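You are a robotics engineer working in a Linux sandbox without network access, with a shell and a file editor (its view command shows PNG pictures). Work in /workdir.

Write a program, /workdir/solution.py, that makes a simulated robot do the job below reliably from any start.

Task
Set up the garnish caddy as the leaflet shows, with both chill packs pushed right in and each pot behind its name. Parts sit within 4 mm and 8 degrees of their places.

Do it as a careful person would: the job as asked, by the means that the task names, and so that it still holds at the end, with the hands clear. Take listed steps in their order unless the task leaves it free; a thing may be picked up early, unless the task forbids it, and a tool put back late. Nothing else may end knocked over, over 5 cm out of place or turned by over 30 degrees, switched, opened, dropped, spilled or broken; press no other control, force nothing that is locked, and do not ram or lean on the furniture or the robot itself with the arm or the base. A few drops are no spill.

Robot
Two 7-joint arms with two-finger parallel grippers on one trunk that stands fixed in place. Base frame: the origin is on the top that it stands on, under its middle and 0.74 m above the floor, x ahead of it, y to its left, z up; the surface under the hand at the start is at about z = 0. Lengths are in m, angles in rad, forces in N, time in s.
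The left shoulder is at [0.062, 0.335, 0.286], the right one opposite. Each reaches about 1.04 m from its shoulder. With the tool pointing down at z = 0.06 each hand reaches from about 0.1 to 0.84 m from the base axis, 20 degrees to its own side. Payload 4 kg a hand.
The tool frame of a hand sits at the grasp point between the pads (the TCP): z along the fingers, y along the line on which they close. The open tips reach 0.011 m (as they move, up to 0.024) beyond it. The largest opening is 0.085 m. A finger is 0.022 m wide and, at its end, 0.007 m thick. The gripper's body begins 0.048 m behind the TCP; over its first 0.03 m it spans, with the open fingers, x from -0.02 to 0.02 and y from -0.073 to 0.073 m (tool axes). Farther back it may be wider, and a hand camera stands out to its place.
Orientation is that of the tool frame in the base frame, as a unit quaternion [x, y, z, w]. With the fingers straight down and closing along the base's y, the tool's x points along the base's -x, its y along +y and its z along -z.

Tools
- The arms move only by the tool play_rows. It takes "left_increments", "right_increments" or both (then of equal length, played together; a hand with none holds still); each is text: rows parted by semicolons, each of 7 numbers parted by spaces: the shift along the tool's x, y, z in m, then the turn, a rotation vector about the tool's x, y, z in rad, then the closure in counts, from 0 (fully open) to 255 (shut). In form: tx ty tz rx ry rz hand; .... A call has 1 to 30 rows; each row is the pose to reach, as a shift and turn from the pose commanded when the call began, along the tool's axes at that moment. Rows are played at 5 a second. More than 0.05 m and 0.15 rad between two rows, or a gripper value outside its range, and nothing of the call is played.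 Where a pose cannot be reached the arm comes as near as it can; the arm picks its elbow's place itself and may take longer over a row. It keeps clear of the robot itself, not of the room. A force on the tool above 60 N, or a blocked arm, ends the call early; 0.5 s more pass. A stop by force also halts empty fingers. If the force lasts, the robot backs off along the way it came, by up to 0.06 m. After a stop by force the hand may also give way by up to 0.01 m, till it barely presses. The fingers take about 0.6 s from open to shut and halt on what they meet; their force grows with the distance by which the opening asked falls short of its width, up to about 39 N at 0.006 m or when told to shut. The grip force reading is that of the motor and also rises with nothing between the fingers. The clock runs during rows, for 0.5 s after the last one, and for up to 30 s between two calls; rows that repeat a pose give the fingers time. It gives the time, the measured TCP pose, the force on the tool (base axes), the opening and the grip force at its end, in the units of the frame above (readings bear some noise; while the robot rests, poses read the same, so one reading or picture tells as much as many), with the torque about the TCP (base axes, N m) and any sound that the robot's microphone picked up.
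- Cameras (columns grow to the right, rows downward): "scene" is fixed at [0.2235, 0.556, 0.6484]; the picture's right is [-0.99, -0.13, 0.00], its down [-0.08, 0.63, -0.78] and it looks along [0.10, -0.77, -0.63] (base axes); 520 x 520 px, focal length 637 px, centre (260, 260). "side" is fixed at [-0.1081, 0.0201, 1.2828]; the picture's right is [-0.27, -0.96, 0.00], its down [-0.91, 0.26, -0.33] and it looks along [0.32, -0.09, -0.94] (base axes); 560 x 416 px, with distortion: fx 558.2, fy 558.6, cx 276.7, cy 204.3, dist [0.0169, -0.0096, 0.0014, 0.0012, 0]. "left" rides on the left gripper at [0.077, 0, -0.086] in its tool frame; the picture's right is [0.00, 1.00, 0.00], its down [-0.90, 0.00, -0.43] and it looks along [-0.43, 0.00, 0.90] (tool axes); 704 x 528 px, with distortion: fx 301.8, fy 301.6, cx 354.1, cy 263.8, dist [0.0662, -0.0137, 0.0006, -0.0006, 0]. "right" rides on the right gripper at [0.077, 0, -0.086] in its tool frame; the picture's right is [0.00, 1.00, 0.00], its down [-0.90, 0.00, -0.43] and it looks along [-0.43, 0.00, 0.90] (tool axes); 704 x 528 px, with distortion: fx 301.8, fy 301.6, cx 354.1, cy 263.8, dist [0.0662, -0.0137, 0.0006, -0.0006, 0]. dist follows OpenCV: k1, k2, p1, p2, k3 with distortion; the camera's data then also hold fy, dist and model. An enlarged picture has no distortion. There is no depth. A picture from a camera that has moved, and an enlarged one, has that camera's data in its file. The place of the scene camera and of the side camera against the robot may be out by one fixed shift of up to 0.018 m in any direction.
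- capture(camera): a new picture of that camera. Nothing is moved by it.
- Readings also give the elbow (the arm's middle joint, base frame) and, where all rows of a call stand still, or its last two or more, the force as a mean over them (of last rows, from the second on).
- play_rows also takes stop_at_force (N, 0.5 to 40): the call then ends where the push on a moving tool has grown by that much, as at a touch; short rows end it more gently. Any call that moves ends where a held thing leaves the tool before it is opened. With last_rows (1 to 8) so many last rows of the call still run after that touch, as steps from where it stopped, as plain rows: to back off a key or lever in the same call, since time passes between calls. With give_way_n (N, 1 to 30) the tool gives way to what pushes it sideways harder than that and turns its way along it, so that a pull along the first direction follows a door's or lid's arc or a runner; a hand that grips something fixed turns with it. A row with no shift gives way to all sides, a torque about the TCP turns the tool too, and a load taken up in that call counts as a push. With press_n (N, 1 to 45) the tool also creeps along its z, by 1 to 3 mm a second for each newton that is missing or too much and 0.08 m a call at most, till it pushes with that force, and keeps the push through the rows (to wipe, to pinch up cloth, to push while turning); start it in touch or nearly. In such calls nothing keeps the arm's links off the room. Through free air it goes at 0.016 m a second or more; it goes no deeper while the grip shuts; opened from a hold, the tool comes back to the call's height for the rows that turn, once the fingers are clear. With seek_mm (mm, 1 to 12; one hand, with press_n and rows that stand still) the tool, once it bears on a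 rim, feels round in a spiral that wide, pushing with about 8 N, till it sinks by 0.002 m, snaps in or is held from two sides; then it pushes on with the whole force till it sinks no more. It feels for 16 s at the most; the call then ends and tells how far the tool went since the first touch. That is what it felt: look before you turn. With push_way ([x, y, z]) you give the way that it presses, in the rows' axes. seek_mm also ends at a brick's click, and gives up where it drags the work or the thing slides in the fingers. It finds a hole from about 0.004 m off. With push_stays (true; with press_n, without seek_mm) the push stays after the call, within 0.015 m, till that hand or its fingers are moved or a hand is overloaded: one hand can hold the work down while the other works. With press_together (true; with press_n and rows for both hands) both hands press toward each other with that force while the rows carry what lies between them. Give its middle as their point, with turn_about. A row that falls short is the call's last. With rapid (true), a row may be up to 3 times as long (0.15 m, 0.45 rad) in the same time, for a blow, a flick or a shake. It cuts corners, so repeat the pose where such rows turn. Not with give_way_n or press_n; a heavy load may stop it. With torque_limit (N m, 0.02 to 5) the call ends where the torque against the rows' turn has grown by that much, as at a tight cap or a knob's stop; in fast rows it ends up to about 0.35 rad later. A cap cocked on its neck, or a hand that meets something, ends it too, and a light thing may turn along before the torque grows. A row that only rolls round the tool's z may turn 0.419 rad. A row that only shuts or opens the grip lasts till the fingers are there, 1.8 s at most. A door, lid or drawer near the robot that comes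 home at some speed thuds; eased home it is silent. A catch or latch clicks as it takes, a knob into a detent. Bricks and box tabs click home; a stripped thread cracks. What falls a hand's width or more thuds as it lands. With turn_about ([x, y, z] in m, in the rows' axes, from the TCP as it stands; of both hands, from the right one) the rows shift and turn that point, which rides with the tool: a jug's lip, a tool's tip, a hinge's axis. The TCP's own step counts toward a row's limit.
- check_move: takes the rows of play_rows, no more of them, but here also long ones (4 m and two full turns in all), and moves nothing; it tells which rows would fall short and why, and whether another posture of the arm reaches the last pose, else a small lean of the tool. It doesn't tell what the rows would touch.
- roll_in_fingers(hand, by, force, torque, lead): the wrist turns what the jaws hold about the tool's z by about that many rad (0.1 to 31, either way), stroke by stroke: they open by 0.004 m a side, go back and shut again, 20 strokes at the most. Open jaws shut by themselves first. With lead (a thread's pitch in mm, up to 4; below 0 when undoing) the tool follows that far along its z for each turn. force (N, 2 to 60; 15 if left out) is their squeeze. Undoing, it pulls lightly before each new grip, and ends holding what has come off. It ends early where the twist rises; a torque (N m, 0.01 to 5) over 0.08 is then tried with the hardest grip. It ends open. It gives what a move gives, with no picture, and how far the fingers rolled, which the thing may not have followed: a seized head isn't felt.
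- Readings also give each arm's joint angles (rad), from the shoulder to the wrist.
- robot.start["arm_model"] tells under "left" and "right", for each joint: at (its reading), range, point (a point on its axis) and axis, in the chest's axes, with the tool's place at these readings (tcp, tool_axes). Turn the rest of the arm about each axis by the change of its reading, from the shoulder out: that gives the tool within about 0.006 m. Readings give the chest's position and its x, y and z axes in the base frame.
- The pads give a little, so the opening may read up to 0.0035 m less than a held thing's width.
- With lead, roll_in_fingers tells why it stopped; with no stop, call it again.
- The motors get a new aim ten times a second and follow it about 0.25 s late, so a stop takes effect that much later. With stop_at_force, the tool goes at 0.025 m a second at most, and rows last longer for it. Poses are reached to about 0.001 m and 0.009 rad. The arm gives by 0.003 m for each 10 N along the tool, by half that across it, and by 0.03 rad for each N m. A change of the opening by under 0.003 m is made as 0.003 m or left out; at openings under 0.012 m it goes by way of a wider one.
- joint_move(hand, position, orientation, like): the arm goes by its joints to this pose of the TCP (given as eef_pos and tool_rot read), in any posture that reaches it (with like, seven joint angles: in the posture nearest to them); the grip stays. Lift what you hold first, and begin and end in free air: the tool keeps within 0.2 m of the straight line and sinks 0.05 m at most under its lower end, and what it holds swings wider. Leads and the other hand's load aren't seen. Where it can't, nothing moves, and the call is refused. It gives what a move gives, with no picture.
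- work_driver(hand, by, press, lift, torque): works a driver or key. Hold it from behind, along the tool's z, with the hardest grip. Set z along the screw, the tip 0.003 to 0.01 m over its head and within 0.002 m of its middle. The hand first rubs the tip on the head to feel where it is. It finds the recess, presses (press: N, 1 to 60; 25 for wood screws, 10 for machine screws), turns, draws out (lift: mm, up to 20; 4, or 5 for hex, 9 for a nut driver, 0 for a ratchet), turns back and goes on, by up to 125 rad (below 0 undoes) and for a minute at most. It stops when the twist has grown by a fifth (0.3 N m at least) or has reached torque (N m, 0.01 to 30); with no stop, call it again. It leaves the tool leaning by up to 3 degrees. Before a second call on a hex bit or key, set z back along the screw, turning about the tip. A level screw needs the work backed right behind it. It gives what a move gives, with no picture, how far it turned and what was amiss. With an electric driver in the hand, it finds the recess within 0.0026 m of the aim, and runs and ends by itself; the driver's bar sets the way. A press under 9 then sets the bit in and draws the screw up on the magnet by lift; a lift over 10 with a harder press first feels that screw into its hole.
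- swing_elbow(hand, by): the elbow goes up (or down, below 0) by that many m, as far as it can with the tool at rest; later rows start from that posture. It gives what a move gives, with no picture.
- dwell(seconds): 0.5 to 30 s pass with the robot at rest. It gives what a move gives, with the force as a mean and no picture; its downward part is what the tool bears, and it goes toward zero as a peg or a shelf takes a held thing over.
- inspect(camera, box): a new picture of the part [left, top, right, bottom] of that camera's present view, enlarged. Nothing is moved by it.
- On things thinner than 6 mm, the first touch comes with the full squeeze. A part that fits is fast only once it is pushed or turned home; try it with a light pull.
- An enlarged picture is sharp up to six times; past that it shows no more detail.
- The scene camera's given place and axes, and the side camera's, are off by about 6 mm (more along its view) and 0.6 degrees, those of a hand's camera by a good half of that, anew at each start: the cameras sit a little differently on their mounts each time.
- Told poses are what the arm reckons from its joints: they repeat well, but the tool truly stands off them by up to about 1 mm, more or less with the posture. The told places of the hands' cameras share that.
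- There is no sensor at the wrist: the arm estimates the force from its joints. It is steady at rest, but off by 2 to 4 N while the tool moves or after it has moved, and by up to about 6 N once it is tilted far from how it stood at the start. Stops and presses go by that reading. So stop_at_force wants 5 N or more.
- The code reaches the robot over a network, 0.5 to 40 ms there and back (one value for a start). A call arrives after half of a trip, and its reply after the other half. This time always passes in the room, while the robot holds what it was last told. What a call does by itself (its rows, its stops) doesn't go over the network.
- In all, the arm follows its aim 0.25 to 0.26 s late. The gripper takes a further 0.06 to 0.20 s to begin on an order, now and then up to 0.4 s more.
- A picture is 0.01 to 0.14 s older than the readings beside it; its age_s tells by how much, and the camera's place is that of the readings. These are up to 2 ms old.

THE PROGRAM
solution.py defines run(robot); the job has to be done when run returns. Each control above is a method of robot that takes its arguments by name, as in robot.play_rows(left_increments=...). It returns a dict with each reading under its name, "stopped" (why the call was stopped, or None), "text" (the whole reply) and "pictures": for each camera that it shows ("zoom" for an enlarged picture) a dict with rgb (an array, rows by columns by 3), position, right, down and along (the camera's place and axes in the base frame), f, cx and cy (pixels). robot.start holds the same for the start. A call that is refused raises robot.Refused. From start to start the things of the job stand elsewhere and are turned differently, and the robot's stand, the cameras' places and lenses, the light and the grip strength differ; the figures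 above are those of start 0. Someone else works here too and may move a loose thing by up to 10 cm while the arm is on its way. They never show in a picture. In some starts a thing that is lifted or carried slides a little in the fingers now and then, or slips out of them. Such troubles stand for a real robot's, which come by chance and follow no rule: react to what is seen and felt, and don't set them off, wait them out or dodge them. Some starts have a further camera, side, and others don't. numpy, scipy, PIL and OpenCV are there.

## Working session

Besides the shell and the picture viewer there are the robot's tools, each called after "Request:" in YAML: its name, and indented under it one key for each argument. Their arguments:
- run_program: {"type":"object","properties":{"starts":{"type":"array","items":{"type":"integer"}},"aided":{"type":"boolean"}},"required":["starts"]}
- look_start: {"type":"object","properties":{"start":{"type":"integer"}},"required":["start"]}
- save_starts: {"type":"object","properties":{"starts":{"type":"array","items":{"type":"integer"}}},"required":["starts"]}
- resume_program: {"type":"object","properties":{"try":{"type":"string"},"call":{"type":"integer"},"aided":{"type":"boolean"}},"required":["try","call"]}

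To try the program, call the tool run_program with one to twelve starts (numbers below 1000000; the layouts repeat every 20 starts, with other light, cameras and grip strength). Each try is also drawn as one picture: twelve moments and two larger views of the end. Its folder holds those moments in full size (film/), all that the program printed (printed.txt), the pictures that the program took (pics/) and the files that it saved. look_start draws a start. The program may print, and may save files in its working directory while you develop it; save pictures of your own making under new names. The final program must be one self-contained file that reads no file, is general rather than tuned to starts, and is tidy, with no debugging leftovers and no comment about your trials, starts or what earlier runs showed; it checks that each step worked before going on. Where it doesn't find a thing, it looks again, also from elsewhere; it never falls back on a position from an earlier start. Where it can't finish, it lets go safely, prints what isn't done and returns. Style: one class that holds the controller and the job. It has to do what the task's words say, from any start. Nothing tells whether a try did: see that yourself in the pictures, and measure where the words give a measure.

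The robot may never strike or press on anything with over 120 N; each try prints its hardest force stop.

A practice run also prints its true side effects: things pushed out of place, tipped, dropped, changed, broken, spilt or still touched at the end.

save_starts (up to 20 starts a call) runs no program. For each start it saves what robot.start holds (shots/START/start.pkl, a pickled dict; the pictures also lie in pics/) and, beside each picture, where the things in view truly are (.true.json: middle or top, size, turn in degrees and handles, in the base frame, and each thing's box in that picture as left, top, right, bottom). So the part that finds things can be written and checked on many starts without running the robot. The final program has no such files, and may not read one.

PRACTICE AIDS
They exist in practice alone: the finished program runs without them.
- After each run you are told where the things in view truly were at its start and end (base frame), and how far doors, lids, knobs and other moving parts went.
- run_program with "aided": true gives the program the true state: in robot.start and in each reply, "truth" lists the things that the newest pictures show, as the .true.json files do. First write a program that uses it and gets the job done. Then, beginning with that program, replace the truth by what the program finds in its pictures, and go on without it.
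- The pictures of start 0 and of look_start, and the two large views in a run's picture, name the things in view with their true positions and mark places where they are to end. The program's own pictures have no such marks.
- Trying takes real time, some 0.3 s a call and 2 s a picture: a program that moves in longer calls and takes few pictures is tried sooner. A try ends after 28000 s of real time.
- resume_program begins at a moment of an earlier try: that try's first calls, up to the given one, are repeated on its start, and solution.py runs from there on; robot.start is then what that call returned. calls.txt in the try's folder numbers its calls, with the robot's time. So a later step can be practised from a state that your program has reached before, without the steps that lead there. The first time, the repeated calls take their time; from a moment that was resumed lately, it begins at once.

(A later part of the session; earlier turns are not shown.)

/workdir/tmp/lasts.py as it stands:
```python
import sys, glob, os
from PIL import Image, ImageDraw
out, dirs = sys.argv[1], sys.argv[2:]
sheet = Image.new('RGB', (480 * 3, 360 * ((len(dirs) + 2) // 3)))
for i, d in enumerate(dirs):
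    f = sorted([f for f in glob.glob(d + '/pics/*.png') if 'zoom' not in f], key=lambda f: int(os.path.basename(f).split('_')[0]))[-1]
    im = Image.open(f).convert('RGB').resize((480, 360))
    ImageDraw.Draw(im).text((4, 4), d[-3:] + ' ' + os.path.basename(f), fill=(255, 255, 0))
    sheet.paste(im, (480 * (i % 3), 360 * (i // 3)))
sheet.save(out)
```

View /workdir/tmp/last29.png

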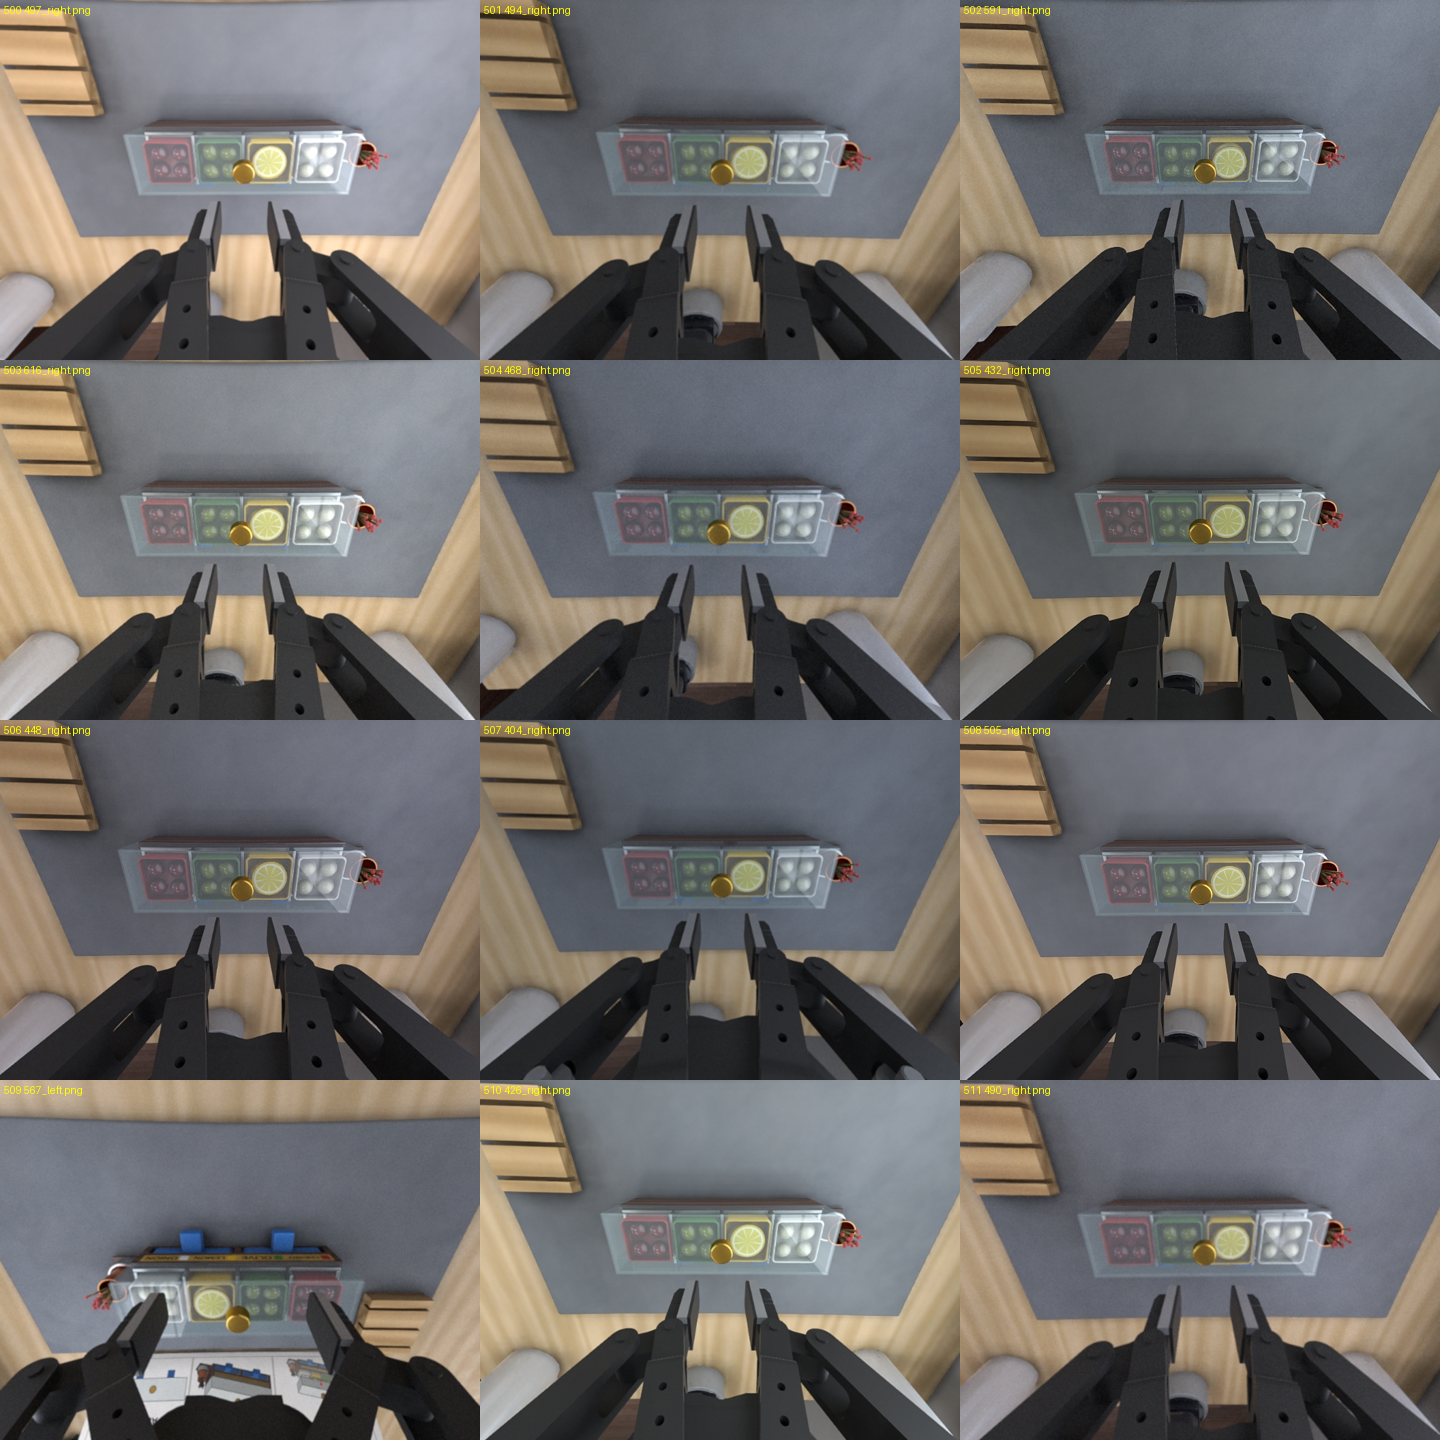

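View /workdir/tmp/r29_0.png

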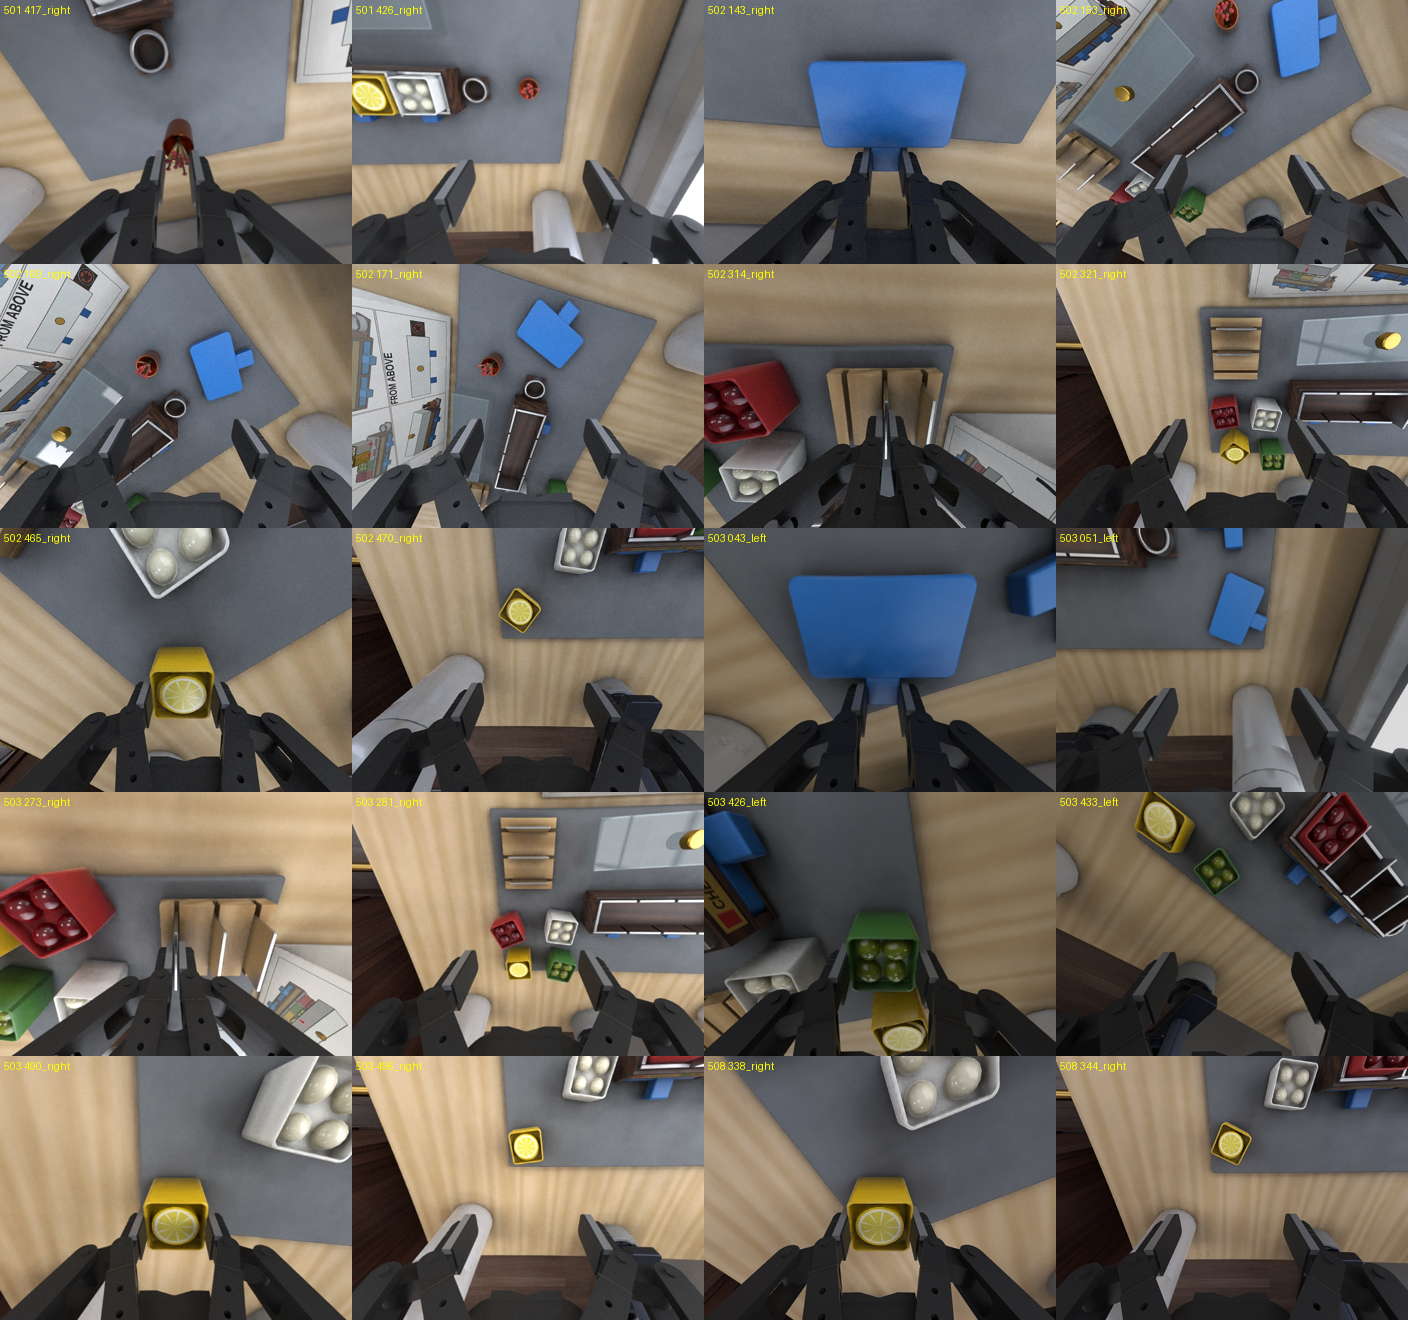

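View /workdir/tmp/r29_1.png

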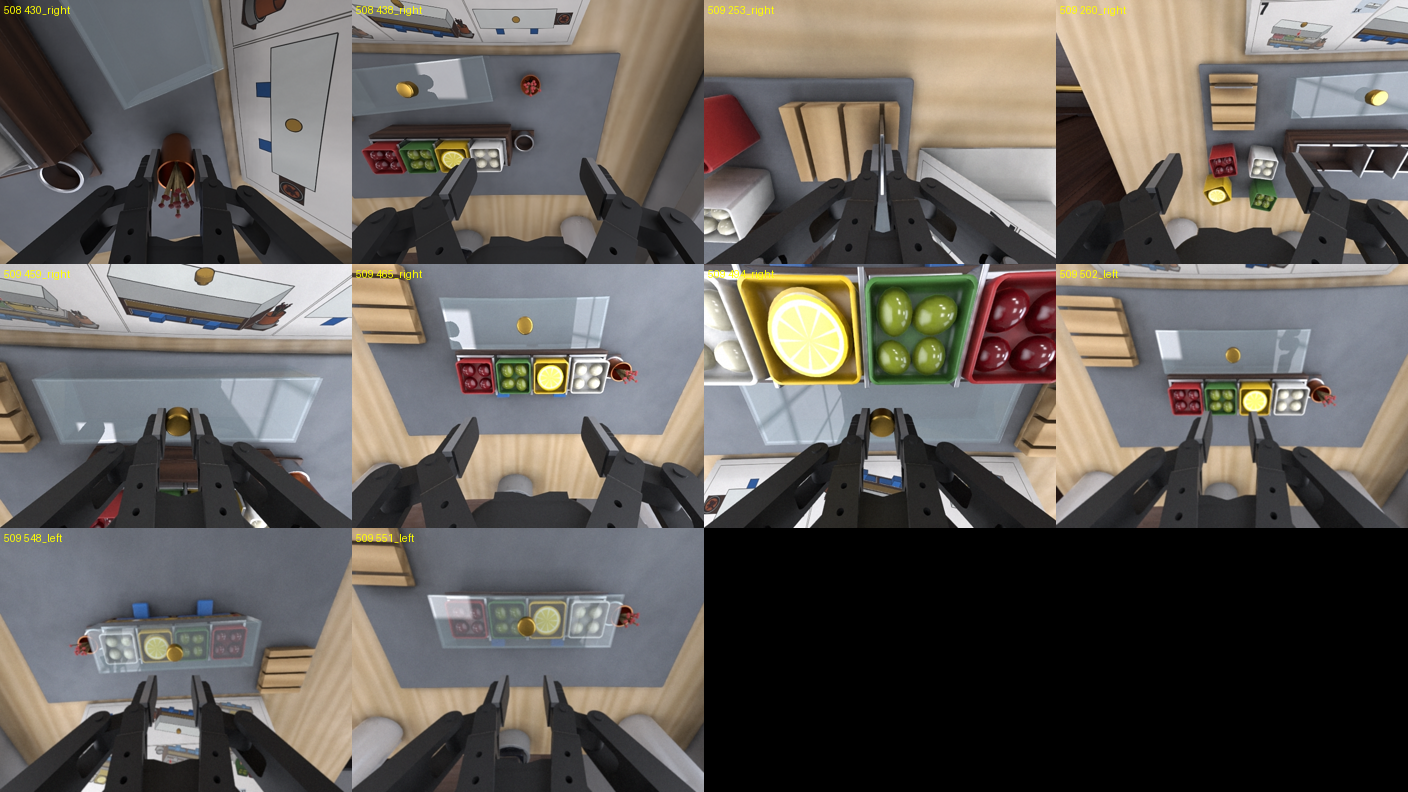

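Request:
run_program:
  starts: [512,513,514,515,516,517,518,519,522,523,528,529]
  aided: false

```text
start 512: the program ran to its end; ended at 615 s after 374 calls; force stops 0; side effects: none; picture: runs/030_start512/film.png
truly, at the start (base frame, m): chill pack middle [0.275, -0.282, 0.02], turned -94.0 degrees; chill pack middle [0.393, -0.284, 0.02], turned -86.0 degrees; divider middle [0.415, 0.175, 0.039], turned 0.0 degrees; divider middle [0.45, 0.175, 0.039], turned 0.0 degrees; divider middle [0.485, 0.175, 0.039], turned 0.0 degrees; cherry pot middle [0.335, 0.195, 0.037], turned -80.0 degrees; olive pot middle [0.24, 0.11, 0.037], turned -105.0 degrees; lemon pot middle [0.243, 0.195, 0.037], turned -85.0 degrees; onion pot middle [0.346, 0.12, 0.037], turned -50.0 degrees; clear hood middle [0.467, -0.035, 0.042], turned -88.0 degrees; pick cup middle [0.199, -0.106, 0.046], turned -67.0 degrees; garnish caddy middle [0.36, -0.068, 0.04], turned -90.0 degrees; caddy leaflet middle [0.625, -0.055, 0.133], turned -90.0 degrees; grey prep board middle [0.355, -0.055, 0.006], turned -90.0 degrees; divider block middle [0.45, 0.175, 0.022], turned -90.0 degrees
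truly, at the end (base frame, m): chill pack middle [0.346, -0.1, 0.026], turned -90.0 degrees; chill pack middle [0.346, 0.009, 0.026], turned -90.0 degrees; divider middle [0.361, -0.099, 0.062], turned -90.0 degrees; divider middle [0.361, -0.045, 0.062], turned -90.0 degrees; divider middle [0.36, 0.009, 0.062], turned -90.0 degrees; cherry pot middle [0.36, 0.035, 0.065], turned 90.0 degrees; olive pot middle [0.36, -0.019, 0.065], turned 180.0 degrees; lemon pot middle [0.36, -0.073, 0.065], turned -180.0 degrees; onion pot middle [0.36, -0.126, 0.065], turned -90.0 degrees; clear hood middle [0.361, -0.045, 0.092], turned -90.0 degrees; pick cup middle [0.361, -0.185, 0.052], turned -96.0 degrees; divider block middle [0.45, 0.175, 0.022], turned -90.0 degrees
The garnish caddy is set up.

start 513: the program ran to its end; ended at 645 s after 391 calls; force stops 0; side effects: none; picture: runs/030_start513/film.png
truly, at the start (base frame, m): chill pack middle [0.275, -0.282, 0.02], turned -94.0 degrees; chill pack middle [0.401, -0.316, 0.02], turned -4.0 degrees; divider middle [0.415, 0.175, 0.039], turned 0.0 degrees; divider middle [0.45, 0.175, 0.039], turned 0.0 degrees; divider middle [0.485, 0.175, 0.039], turned 0.0 degrees; cherry pot middle [0.351, 0.204, 0.037], turned 15.0 degrees; olive pot middle [0.24, 0.11, 0.037], turned -105.0 degrees; lemon pot middle [0.247, 0.214, 0.037], turned 143.0 degrees; onion pot middle [0.33, 0.117, 0.037], turned -98.0 degrees; clear hood middle [0.467, -0.035, 0.042], turned -88.0 degrees; pick cup middle [0.23, -0.165, 0.046], turned -122.0 degrees; garnish caddy middle [0.36, -0.068, 0.04], turned -90.0 degrees; caddy leaflet middle [0.625, -0.055, 0.133], turned -90.0 degrees; grey prep board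 middle [0.355, -0.055, 0.006], turned -90.0 degrees; divider block middle [0.45, 0.175, 0.022], turned -90.0 degrees
truly, at the end (base frame, m): chill pack middle [0.346, -0.1, 0.026], turned -90.0 degrees; chill pack middle [0.346, 0.009, 0.026], turned -90.0 degrees; divider middle [0.36, -0.098, 0.062], turned -90.0 degrees; divider middle [0.36, -0.045, 0.062], turned -90.0 degrees; divider middle [0.361, 0.009, 0.062], turned -90.0 degrees; cherry pot middle [0.36, 0.035, 0.065], turned 0.0 degrees; olive pot middle [0.36, -0.019, 0.065], turned -90.0 degrees; lemon pot middle [0.36, -0.072, 0.065], turned 90.0 degrees; onion pot middle [0.36, -0.126, 0.065], turned -90.0 degrees; clear hood middle [0.361, -0.046, 0.092], turned -90.0 degrees; pick cup middle [0.36, -0.185, 0.052], turned -118.0 degrees; divider block middle [0.45, 0.175, 0.022], turned -90.0 degrees
The garnish caddy is set up.

start 514: the program ran to its end; ended at 616 s after 377 calls; force stops 0; side effects: none; picture: runs/030_start514/film.png
truly, at the start (base frame, m): chill pack middle [0.275, -0.282, 0.02], turned -94.0 degrees; chill pack middle [0.408, -0.306, 0.02], turned -118.0 degrees; divider middle [0.415, 0.175, 0.039], turned 0.0 degrees; divider middle [0.45, 0.175, 0.039], turned 0.0 degrees; divider middle [0.485, 0.175, 0.039], turned 0.0 degrees; cherry pot middle [0.353, 0.192, 0.037], turned -128.0 degrees; olive pot middle [0.258, 0.09, 0.037], turned -92.0 degrees; lemon pot middle [0.243, 0.195, 0.037], turned -85.0 degrees; onion pot middle [0.33, 0.117, 0.037], turned -98.0 degrees; clear hood middle [0.467, -0.035, 0.042], turned -88.0 degrees; pick cup middle [0.475, -0.191, 0.046], turned 176.0 degrees; divider block middle [0.45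, 0.175, 0.022], turned -90.0 degrees; garnish caddy middle [0.36, -0.068, 0.04], turned -90.0 degrees; caddy leaflet middle [0.625, -0.055, 0.133], turned -90.0 degrees; grey prep board middle [0.355, -0.055, 0.006], turned -90.0 degrees
truly, at the end (base frame, m): chill pack middle [0.346, -0.099, 0.026], turned -90.0 degrees; chill pack middle [0.346, 0.01, 0.026], turned -90.0 degrees; divider middle [0.361, -0.099, 0.062], turned -90.0 degrees; divider middle [0.361, -0.045, 0.062], turned -90.0 degrees; divider middle [0.361, 0.009, 0.062], turned -90.0 degrees; cherry pot middle [0.361, 0.034, 0.065], turned -90.0 degrees; olive pot middle [0.36, -0.018, 0.065], turned 0.0 degrees; lemon pot middle [0.36, -0.072, 0.065], turned 180.0 degrees; onion pot middle [0.36, -0.125, 0.065], turned -90.0 degrees; clear hood middle [0.361, -0.045, 0.092], turned -90.0 degrees; pick cup middle [0.36, -0.185, 0.052], turned -169.0 degrees; divider block middle [0.45, 0.175, 0.022], turned -90.0 degrees
The garnish caddy is set up.

start 515: the program ran to its end; ended at 645 s after 394 calls; force stops 0; side effects: none; picture: runs/030_start515/film.png
truly, at the start (base frame, m): chill pack middle [0.275, -0.282, 0.02], turned -94.0 degrees; chill pack middle [0.393, -0.284, 0.02], turned -86.0 degrees; divider middle [0.415, 0.175, 0.039], turned 0.0 degrees; divider middle [0.45, 0.175, 0.039], turned 0.0 degrees; divider middle [0.485, 0.175, 0.039], turned 0.0 degrees; cherry pot middle [0.335, 0.195, 0.037], turned -80.0 degrees; olive pot middle [0.24, 0.11, 0.037], turned -105.0 degrees; lemon pot middle [0.232, 0.212, 0.037], turned 132.0 degrees; onion pot middle [0.33, 0.117, 0.037], turned -98.0 degrees; clear hood middle [0.467, -0.035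, 0.042], turned -88.0 degrees; pick cup middle [0.28, -0.041, 0.046], turned -88.0 degrees; divider block middle [0.45, 0.175, 0.022], turned -90.0 degrees; caddy leaflet middle [0.625, -0.055, 0.133], turned -90.0 degrees; garnish caddy middle [0.36, -0.068, 0.04], turned -90.0 degrees; grey prep board middle [0.355, -0.055, 0.006], turned -90.0 degrees
truly, at the end (base frame, m): chill pack middle [0.346, -0.1, 0.026], turned -90.0 degrees; chill pack middle [0.346, 0.01, 0.026], turned -90.0 degrees; divider middle [0.361, -0.098, 0.062], turned -90.0 degrees; divider middle [0.36, -0.045, 0.062], turned -90.0 degrees; divider middle [0.36, 0.009, 0.062], turned -90.0 degrees; cherry pot middle [0.359, 0.035, 0.065], turned -180.0 degrees; olive pot middle [0.359, -0.018, 0.065], turned 180.0 degrees; lemon pot middle [0.36, -0.072, 0.065], turned 90.0 degrees; onion pot middle [0.36, -0.126, 0.065], turned -90.0 degrees; clear hood middle [0.361, -0.045, 0.092], turned -90.0 degrees; pick cup middle [0.36, -0.184, 0.052], turned -73.0 degrees; divider block middle [0.45, 0.175, 0.022], turned -90.0 degrees
The garnish caddy is set up.

start 516: the program ran to its end; ended at 616 s after 372 calls; force stops 0; side effects: none; picture: runs/030_start516/film.png
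truly, at the start (base frame, m): chill pack middle [0.275, -0.282, 0.02], turned -94.0 degrees; chill pack middle [0.393, -0.284, 0.02], turned -86.0 degrees; divider middle [0.415, 0.175, 0.039], turned 0.0 degrees; divider middle [0.45, 0.175, 0.039], turned 0.0 degrees; divider middle [0.485, 0.175, 0.039], turned 0.0 degrees; cherry pot middle [0.335, 0.195, 0.037], turned -80.0 degrees; olive pot middle [0.24, 0.11, 0.037], turned -105.0 degrees; lemon pot middle [0.257, 0.211, 0.037], turned 152.0 degrees; onion pot middle [0.33, 0.117, 0.037], turned -98.0 degrees; clear hood middle [0.467, -0.035, 0.042], turned -88.0 degrees; pick cup middle [0.487, -0.344, 0.046], turned -87.0 degrees; divider block middle [0.45, 0.175, 0.022], turned -90.0 degrees; garnish caddy middle [0.36, -0.068, 0.04], turned -90.0 degrees; caddy leaflet middle [0.625, -0.055, 0.133], turned -90.0 degrees; grey prep board middle [0.355, -0.055, 0.006], turned -90.0 degrees
truly, at the end (base frame, m): chill pack middle [0.346, -0.1, 0.026], turned -90.0 degrees; chill pack middle [0.346, 0.01, 0.026], turned -90.0 degrees; divider middle [0.361, -0.098, 0.062], turned -90.0 degrees; divider middle [0.36, -0.045, 0.062], turned -90.0 degrees; divider middle [0.36, 0.009, 0.062], turned -91.0 degrees; cherry pot middle [0.359, 0.036, 0.065], turned 180.0 degrees; olive pot middle [0.36, -0.018, 0.065], turned -180.0 degrees; lemon pot middle [0.36, -0.072, 0.065], turned 89.0 degrees; onion pot middle [0.36, -0.126, 0.065], turned -90.0 degrees; clear hood middle [0.361, -0.045, 0.092], turned -90.0 degrees; pick cup middle [0.36, -0.185, 0.052], turned -53.0 degrees; divider block middle [0.45, 0.175, 0.022], turned -90.0 degrees
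The garnish caddy is set up.

start 517: the program ran to its end; ended at 747 s after 430 calls; force stops 0; side effects: none; picture: runs/030_start517/film.png
truly, at the start (base frame, m): chill pack middle [0.275, -0.282, 0.02], turned -94.0 degrees; chill pack middle [0.393, -0.284, 0.02], turned -86.0 degrees; divider middle [0.415, 0.175, 0.039], turned 0.0 degrees; divider middle [0.45, 0.175, 0.039], turned 0.0 degrees; divider middle [0.485, 0.175, 0.039], turned 0.0 degrees; cherry pot middle [0.335, 0.195, 0.037], turned -80.0 degrees; olive pot middle [0.24, 0.11, 0.037], turned -105.0 degrees; lemon pot middle [0.224, 0.2, 0.037], turned 29.0 degrees; onion pot middle [0.33, 0.117, 0.037], turned -98.0 degrees; clear hood middle [0.467, -0.035, 0.042], turned -88.0 degrees; pick cup middle [0.251, -0.172, 0.046], turned 85.0 degrees; divider block middle [0.45, 0.175, 0.022], turned -90.0 degrees; caddy leaflet middle [0.625, -0.055, 0.133], turned -90.0 degrees; garnish caddy middle [0.36, -0.068, 0.04], turned -90.0 degrees; grey prep board middle [0.355, -0.055, 0.006], turned -90.0 degrees
truly, at the end (base frame, m): chill pack middle [0.346, -0.099, 0.026], turned -90.0 degrees; chill pack middle [0.346, 0.01, 0.026], turned -90.0 degrees; divider middle [0.361, -0.099, 0.062], turned -90.0 degrees; divider middle [0.361, -0.045, 0.062], turned -90.0 degrees; divider middle [0.361, 0.009, 0.062], turned -90.0 degrees; cherry pot middle [0.36, 0.035, 0.065], turned 180.0 degrees; olive pot middle [0.359, -0.019, 0.065], turned 180.0 degrees; lemon pot middle [0.36, -0.072, 0.065], turned 0.0 degrees; onion pot middle [0.361, -0.125, 0.065], turned -90.0 degrees; clear hood middle [0.361, -0.045, 0.092], turned -90.0 degrees; pick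 cup middle [0.36, -0.185, 0.052], turned 103.0 degrees; divider block middle [0.45, 0.175, 0.022], turned -90.0 degrees
The garnish caddy is set up.

start 518: the program ran to its end; ended at 687 s after 403 calls; force stops 0; side effects: none; picture: runs/030_start518/film.png
truly, at the start (base frame, m): chill pack middle [0.275, -0.282, 0.02], turned -94.0 degrees; chill pack middle [0.393, -0.284, 0.02], turned -86.0 degrees; divider middle [0.415, 0.175, 0.039], turned 0.0 degrees; divider middle [0.45, 0.175, 0.039], turned 0.0 degrees; divider middle [0.485, 0.175, 0.039], turned 0.0 degrees; cherry pot middle [0.335, 0.195, 0.037], turned -80.0 degrees; olive pot middle [0.24, 0.11, 0.037], turned -105.0 degrees; lemon pot middle [0.243, 0.195, 0.037], turned -85.0 degrees; onion pot middle [0.33, 0.117, 0.037], turned -98.0 degrees; clear hood middle [0.467, -0.035, 0.042], turned -88.0 degrees; pick cup middle [0.293, -0.084, 0.046], turned -24.0 degrees; garnish caddy middle [0.36, -0.068, 0.04], turned -90.0 degrees; caddy leaflet middle [0.625, -0.055, 0.133], turned -90.0 degrees; grey prep board middle [0.355, -0.055, 0.006], turned -90.0 degrees; divider block middle [0.45, 0.175, 0.022], turned -90.0 degrees
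truly, at the end (base frame, m): chill pack middle [0.346, -0.099, 0.026], turned -90.0 degrees; chill pack middle [0.346, 0.01, 0.026], turned -90.0 degrees; divider middle [0.361, -0.099, 0.062], turned -90.0 degrees; divider middle [0.361, -0.045, 0.062], turned -90.0 degrees; divider middle [0.36, 0.009, 0.062], turned -90.0 degrees; cherry pot middle [0.36, 0.035, 0.065], turned -180.0 degrees; olive pot middle [0.36, -0.019, 0.065], turned -180.0 degrees; lemon pot middle [0.36, -0.073, 0.065], turned -180.0 degrees; onion pot middle [0.36, -0.126, 0.065], turned -90.0 degrees; clear hood middle [0.361, -0.045, 0.092], turned -90.0 degrees; pick cup middle [0.36, -0.184, 0.052], turned -9.0 degrees; divider block middle [0.451, 0.175, 0.022], turned -89.0 degrees
The garnish caddy is set up.

start 519: the program ran to its end; ended at 658 s after 388 calls; force stops 0; side effects: none; picture: runs/030_start519/film.png
truly, at the start (base frame, m): chill pack middle [0.275, -0.282, 0.02], turned -94.0 degrees; chill pack middle [0.403, -0.319, 0.02], turned -100.0 degrees; divider middle [0.415, 0.175, 0.039], turned 0.0 degrees; divider middle [0.45, 0.175, 0.039], turned 0.0 degrees; divider middle [0.485, 0.175, 0.039], turned 0.0 degrees; cherry pot middle [0.335, 0.195, 0.037], turned -80.0 degrees; olive pot middle [0.24, 0.11, 0.037], turned -105.0 degrees; lemon pot middle [0.243, 0.195, 0.037], turned -85.0 degrees; onion pot middle [0.33, 0.117, 0.037], turned -98.0 degrees; clear hood middle [0.467, -0.035, 0.042], turned -88.0 degrees; pick cup middle [0.484, -0.3, 0.046], turned 3.0 degrees; divider block middle [0.45, 0.175, 0.022], turned -90.0 degrees; garnish caddy middle [0.36, -0.068, 0.04], turned -90.0 degrees; grey prep board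 middle [0.355, -0.055, 0.006], turned -90.0 degrees; caddy leaflet middle [0.625, -0.055, 0.133], turned -90.0 degrees
truly, at the end (base frame, m): chill pack middle [0.346, -0.1, 0.026], turned -90.0 degrees; chill pack middle [0.346, 0.011, 0.026], turned -90.0 degrees; divider middle [0.361, -0.099, 0.062], turned -90.0 degrees; divider middle [0.361, -0.045, 0.062], turned -90.0 degrees; divider middle [0.36, 0.009, 0.062], turned -90.0 degrees; cherry pot middle [0.36, 0.035, 0.065], turned 180.0 degrees; olive pot middle [0.36, -0.019, 0.065], turned -180.0 degrees; lemon pot middle [0.36, -0.072, 0.065], turned 180.0 degrees; onion pot middle [0.359, -0.126, 0.065], turned -90.0 degrees; clear hood middle [0.361, -0.045, 0.092], turned -90.0 degrees; pick cup middle [0.361, -0.185, 0.052], turned 38.0 degrees; divider block middle [0.45, 0.175, 0.022], turned -90.0 degrees
The garnish caddy is set up.

start 522: the program ran to its end; ended at 658 s after 396 calls; force stops 0; side effects: none; picture: runs/030_start522/film.png
truly, at the start (base frame, m): chill pack middle [0.225, -0.282, 0.02], turned -94.0 degrees; chill pack middle [0.344, -0.33, 0.02], turned 5.0 degrees; divider middle [0.365, 0.175, 0.039], turned 0.0 degrees; divider middle [0.4, 0.175, 0.039], turned 0.0 degrees; divider middle [0.435, 0.175, 0.039], turned 0.0 degrees; cherry pot middle [0.285, 0.195, 0.037], turned -80.0 degrees; olive pot middle [0.172, 0.093, 0.037], turned -176.0 degrees; lemon pot middle [0.195, 0.176, 0.037], turned 141.0 degrees; onion pot middle [0.28, 0.117, 0.037], turned -98.0 degrees; clear hood middle [0.417, -0.035, 0.042], turned -88.0 degrees; pick cup middle [0.201, -0.129, 0.046], turned -152.0 degrees; divider block middle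 [0.4, 0.175, 0.022], turned -90.0 degrees; caddy leaflet middle [0.575, -0.055, 0.133], turned -90.0 degrees; garnish caddy middle [0.31, -0.068, 0.04], turned -90.0 degrees; grey prep board middle [0.305, -0.055, 0.006], turned -90.0 degrees
truly, at the end (base frame, m): chill pack middle [0.296, -0.1, 0.026], turned -90.0 degrees; chill pack middle [0.296, 0.009, 0.026], turned -90.0 degrees; divider middle [0.311, -0.098, 0.062], turned -90.0 degrees; divider middle [0.311, -0.045, 0.062], turned -90.0 degrees; divider middle [0.31, 0.008, 0.062], turned -90.0 degrees; cherry pot middle [0.31, 0.034, 0.065], turned -180.0 degrees; olive pot middle [0.31, -0.018, 0.065], turned 90.0 degrees; lemon pot middle [0.311, -0.072, 0.065], turned 90.0 degrees; onion pot middle [0.31, -0.125, 0.065], turned 90.0 degrees; clear hood middle [0.311, -0.046, 0.092], turned -90.0 degrees; pick cup middle [0.311, -0.185, 0.052], turned -137.0 degrees; divider block middle [0.4, 0.175, 0.022], turned -90.0 degrees
The garnish caddy is set up.

start 523: the program ran to its end; ended at 729 s after 419 calls; force stops 0; side effects: none; picture: runs/030_start523/film.png
truly, at the start (base frame, m): chill pack middle [0.268, -0.286, 0.02], turned -22.0 degrees; chill pack middle [0.393, -0.284, 0.02], turned -86.0 degrees; divider middle [0.415, 0.175, 0.039], turned 0.0 degrees; divider middle [0.45, 0.175, 0.039], turned 0.0 degrees; divider middle [0.485, 0.175, 0.039], turned 0.0 degrees; cherry pot middle [0.325, 0.213, 0.037], turned -156.0 degrees; olive pot middle [0.24, 0.11, 0.037], turned -105.0 degrees; lemon pot middle [0.243, 0.195, 0.037], turned -85.0 degrees; onion pot middle [0.33, 0.117, 0.037], turned -98.0 degrees; clear hood middle [0.467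, -0.035, 0.042], turned -88.0 degrees; pick cup middle [0.484, -0.304, 0.046], turned -44.0 degrees; garnish caddy middle [0.36, -0.068, 0.04], turned -90.0 degrees; caddy leaflet middle [0.625, -0.055, 0.133], turned -90.0 degrees; divider block middle [0.45, 0.175, 0.022], turned -90.0 degrees; grey prep board middle [0.355, -0.055, 0.006], turned -90.0 degrees
truly, at the end (base frame, m): chill pack middle [0.346, -0.1, 0.026], turned -90.0 degrees; chill pack middle [0.346, 0.01, 0.026], turned -90.0 degrees; divider middle [0.36, -0.099, 0.062], turned -90.0 degrees; divider middle [0.361, -0.045, 0.062], turned -90.0 degrees; divider middle [0.361, 0.008, 0.062], turned -90.0 degrees; cherry pot middle [0.36, 0.034, 0.065], turned -180.0 degrees; olive pot middle [0.36, -0.019, 0.065], turned -90.0 degrees; lemon pot middle [0.36, -0.073, 0.065], turned 180.0 degrees; onion pot middle [0.36, -0.125, 0.065], turned 90.0 degrees; clear hood middle [0.361, -0.045, 0.092], turned -90.0 degrees; pick cup middle [0.361, -0.185, 0.052], turned -15.0 degrees; divider block middle [0.45, 0.175, 0.022], turned -90.0 degrees
The garnish caddy is set up.

start 528: the program ran to its end; ended at 744 s after 429 calls; force stops 0; side effects: none; picture: runs/030_start528/film.png
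truly, at the start (base frame, m): chill pack middle [0.275, -0.282, 0.02], turned -94.0 degrees; chill pack middle [0.393, -0.284, 0.02], turned -86.0 degrees; divider middle [0.415, 0.175, 0.039], turned 0.0 degrees; divider middle [0.45, 0.175, 0.039], turned 0.0 degrees; divider middle [0.485, 0.175, 0.039], turned 0.0 degrees; cherry pot middle [0.335, 0.195, 0.037], turned -80.0 degrees; olive pot middle [0.24, 0.11, 0.037], turned -105.0 degrees; lemon pot middle [0.256, 0.191, 0.037], turned -118.0 degrees; onion pot middle [0.33, 0.117, 0.037], turned -98.0 degrees; clear hood middle [0.468, -0.021, 0.042], turned -84.0 degrees; pick cup middle [0.225, -0.084, 0.046], turned 124.0 degrees; garnish caddy middle [0.36, -0.068, 0.04], turned -90.0 degrees; caddy leaflet middle [0.625, -0.055, 0.133], turned -90.0 degrees; grey prep board middle [0.355, -0.055, 0.006], turned -90.0 degrees; divider block middle [0.45, 0.175, 0.022], turned -90.0 degrees
truly, at the end (base frame, m): chill pack middle [0.346, -0.099, 0.026], turned -90.0 degrees; chill pack middle [0.346, 0.009, 0.026], turned -90.0 degrees; divider middle [0.361, -0.098, 0.062], turned -90.0 degrees; divider middle [0.36, -0.045, 0.062], turned -90.0 degrees; divider middle [0.36, 0.009, 0.062], turned -90.0 degrees; cherry pot middle [0.36, 0.035, 0.065], turned 180.0 degrees; olive pot middle [0.36, -0.019, 0.065], turned 180.0 degrees; lemon pot middle [0.36, -0.072, 0.065], turned -180.0 degrees; onion pot middle [0.36, -0.126, 0.065], turned -90.0 degrees; clear hood middle [0.361, -0.045, 0.092], turned -90.0 degrees; pick cup middle [0.36, -0.186, 0.052], turned 139.0 degrees; divider block middle [0.45, 0.175, 0.022], turned -90.0 degrees
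The garnish caddy is set up.

start 529: the program ran to its end; ended at 718 s after 425 calls; force stops 0; side effects: none; picture: runs/030_start529/film.png
truly, at the start (base frame, m): chill pack middle [0.275, -0.282, 0.02], turned -94.0 degrees; chill pack middle [0.393, -0.284, 0.02], turned -86.0 degrees; divider middle [0.415, 0.175, 0.039], turned 0.0 degrees; divider middle [0.45, 0.175, 0.039], turned 0.0 degrees; divider middle [0.485, 0.175, 0.039], turned 0.0 degrees; cherry pot middle [0.335, 0.195, 0.037], turned -80.0 degrees; olive pot middle [0.24, 0.11, 0.037], turned -105.0 degrees; lemon pot middle [0.259, 0.21, 0.037], turned -68.0 degrees; onion pot middle [0.33, 0.117, 0.037], turned -98.0 degrees; clear hood middle [0.467, -0.035, 0.042], turned -88.0 degrees; pick cup middle [0.274, -0.095, 0.046], turned 84.0 degrees; garnish caddy middle [0.36, -0.068, 0.04], turned -90.0 degrees; caddy leaflet middle [0.625, -0.055, 0.133], turned -90.0 degrees; divider block middle [0.45, 0.175, 0.022], turned -90.0 degrees; grey prep board middle [0.355, -0.055, 0.006], turned -90.0 degrees
truly, at the end (base frame, m): chill pack middle [0.346, -0.1, 0.026], turned -90.0 degrees; chill pack middle [0.346, 0.009, 0.026], turned -90.0 degrees; divider middle [0.361, -0.098, 0.062], turned -90.0 degrees; divider middle [0.361, -0.044, 0.062], turned -90.0 degrees; divider middle [0.361, 0.009, 0.062], turned -90.0 degrees; cherry pot middle [0.36, 0.035, 0.065], turned -180.0 degrees; olive pot middle [0.36, -0.018, 0.065], turned -180.0 degrees; lemon pot middle [0.36, -0.072, 0.065], turned -90.0 degrees; onion pot middle [0.36, -0.126, 0.065], turned -180.0 degrees; clear hood middle [0.361, -0.044, 0.092], turned -90.0 degrees;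 pick cup middle [0.361, -0.185, 0.052], turned 99.0 degrees; divider block middle [0.45, 0.175, 0.022], turned -90.0 degrees
The garnish caddy is set up.
```

```bash
cd /workdir && python3 tmp/lasts.py tmp/last30.png runs/030_start* && python3 tmp/rounds.py tmp/r30 runs/030_start*; for d in runs/029_start* runs/030_start*; do cmp -s $d/solution.py solution.py || echo differs $d; done; grep -nE "open\(|pickle|truth|import os|sys\.|print\(" solution.py; grep -c '^class ' solution.py
```

```text
runs/030_start512 []
runs/030_start513 []
runs/030_start514 []
runs/030_start515 []
runs/030_start516 []
runs/030_start517 ['234_right']
runs/030_start518 []
runs/030_start519 []
runs/030_start522 []
runs/030_start523 ['445_right']
runs/030_start528 ['258_right']
runs/030_start529 []
1881:            print(f'Not done: {", ".join(undone)} ({trouble}).')
1883:            print('The garnish caddy is set up.')
1
```

View /workdir/tmp/last30.png

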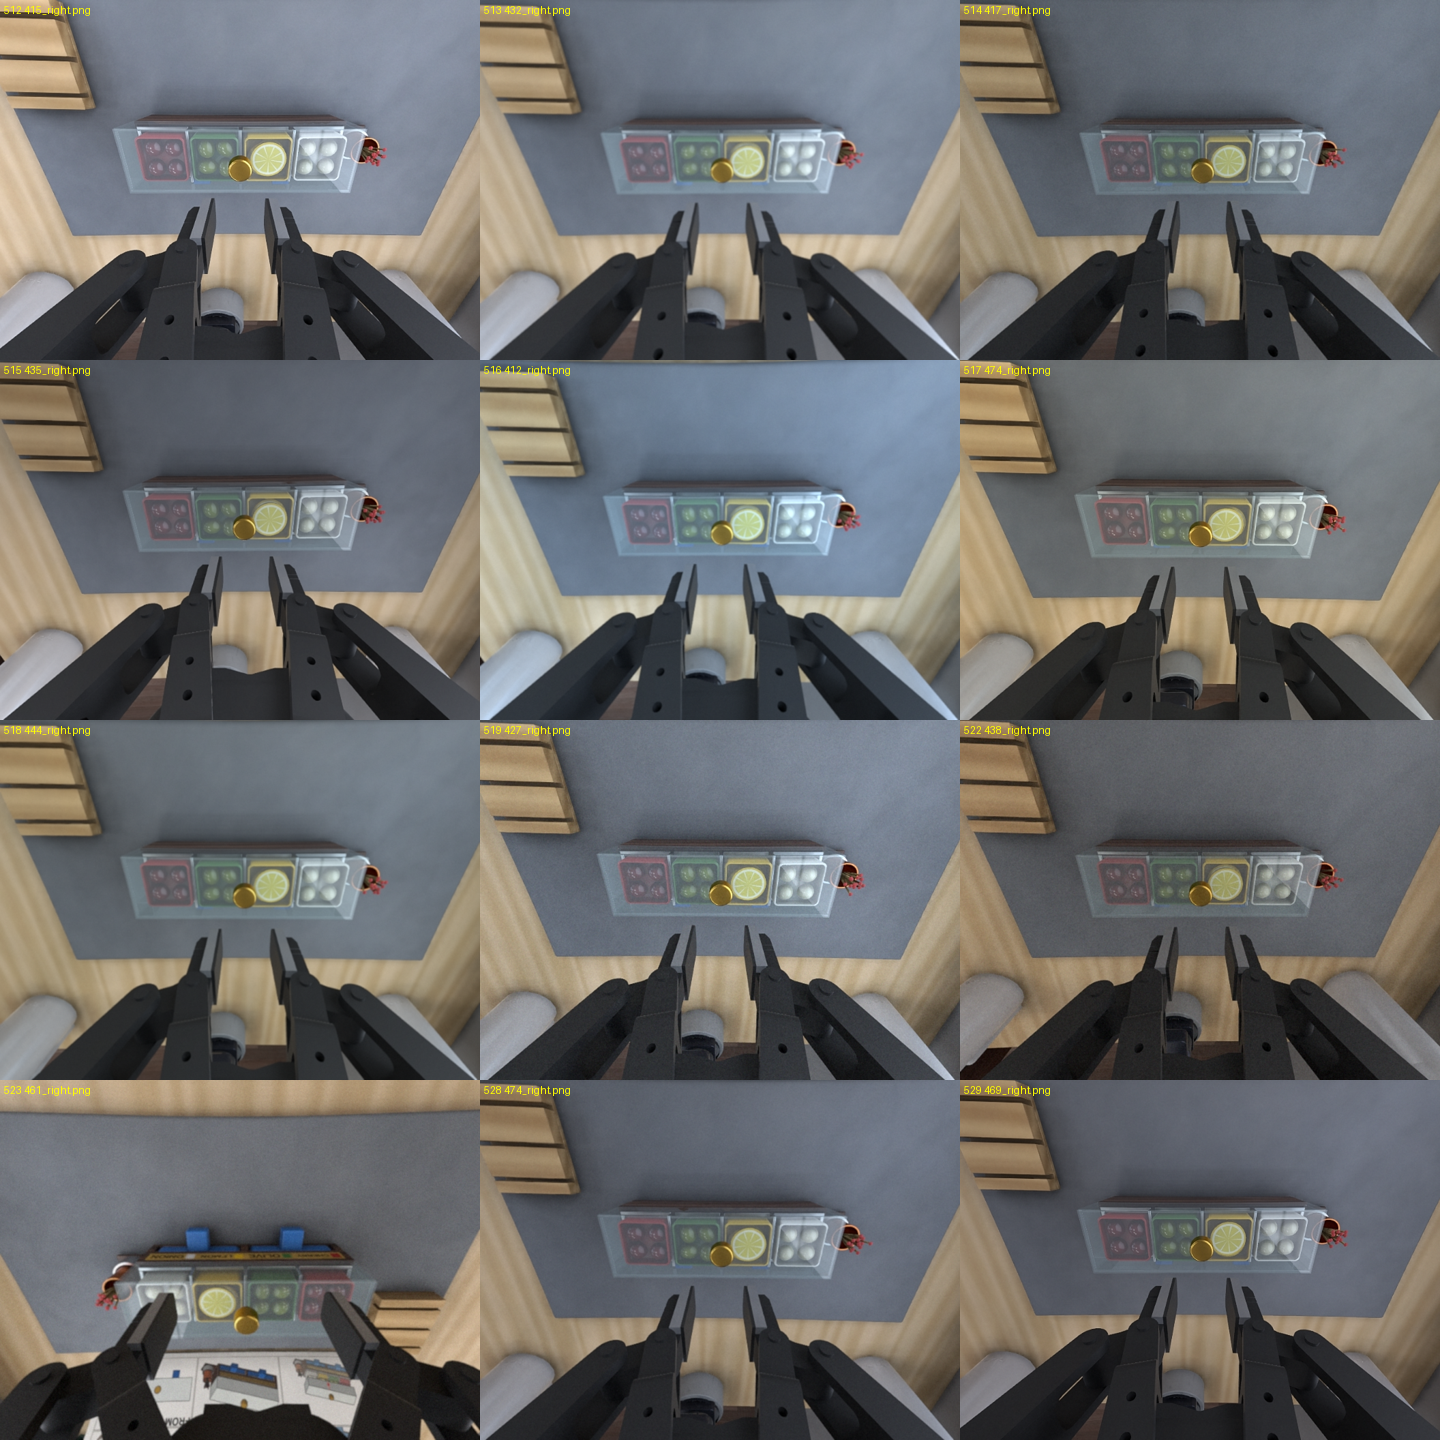

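View /workdir/tmp/r30_0.png

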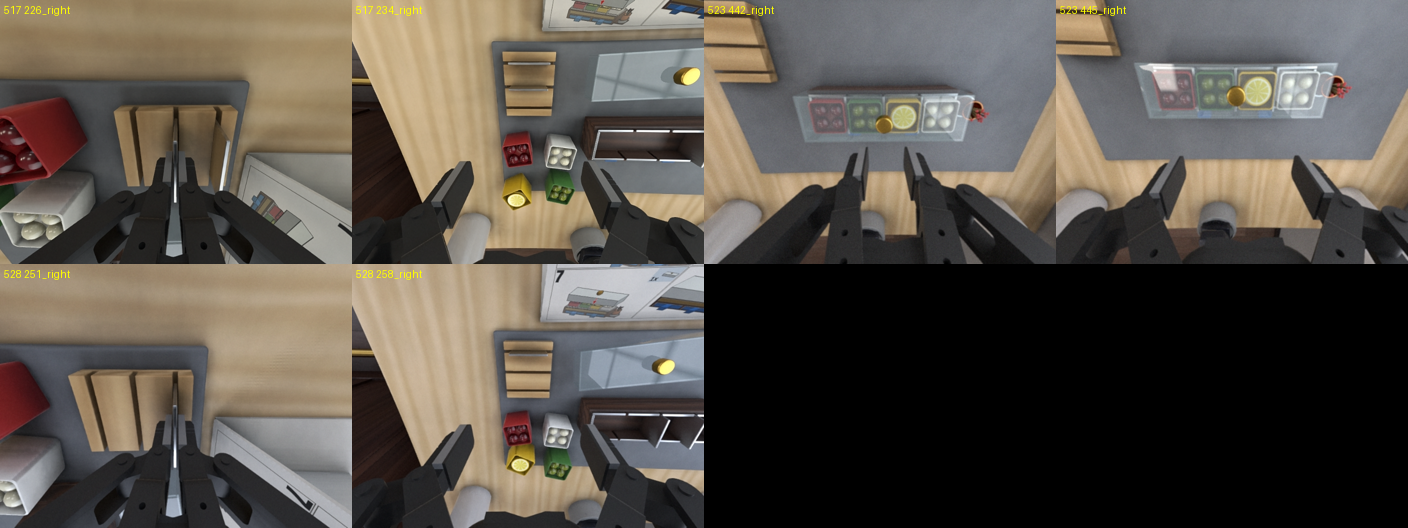

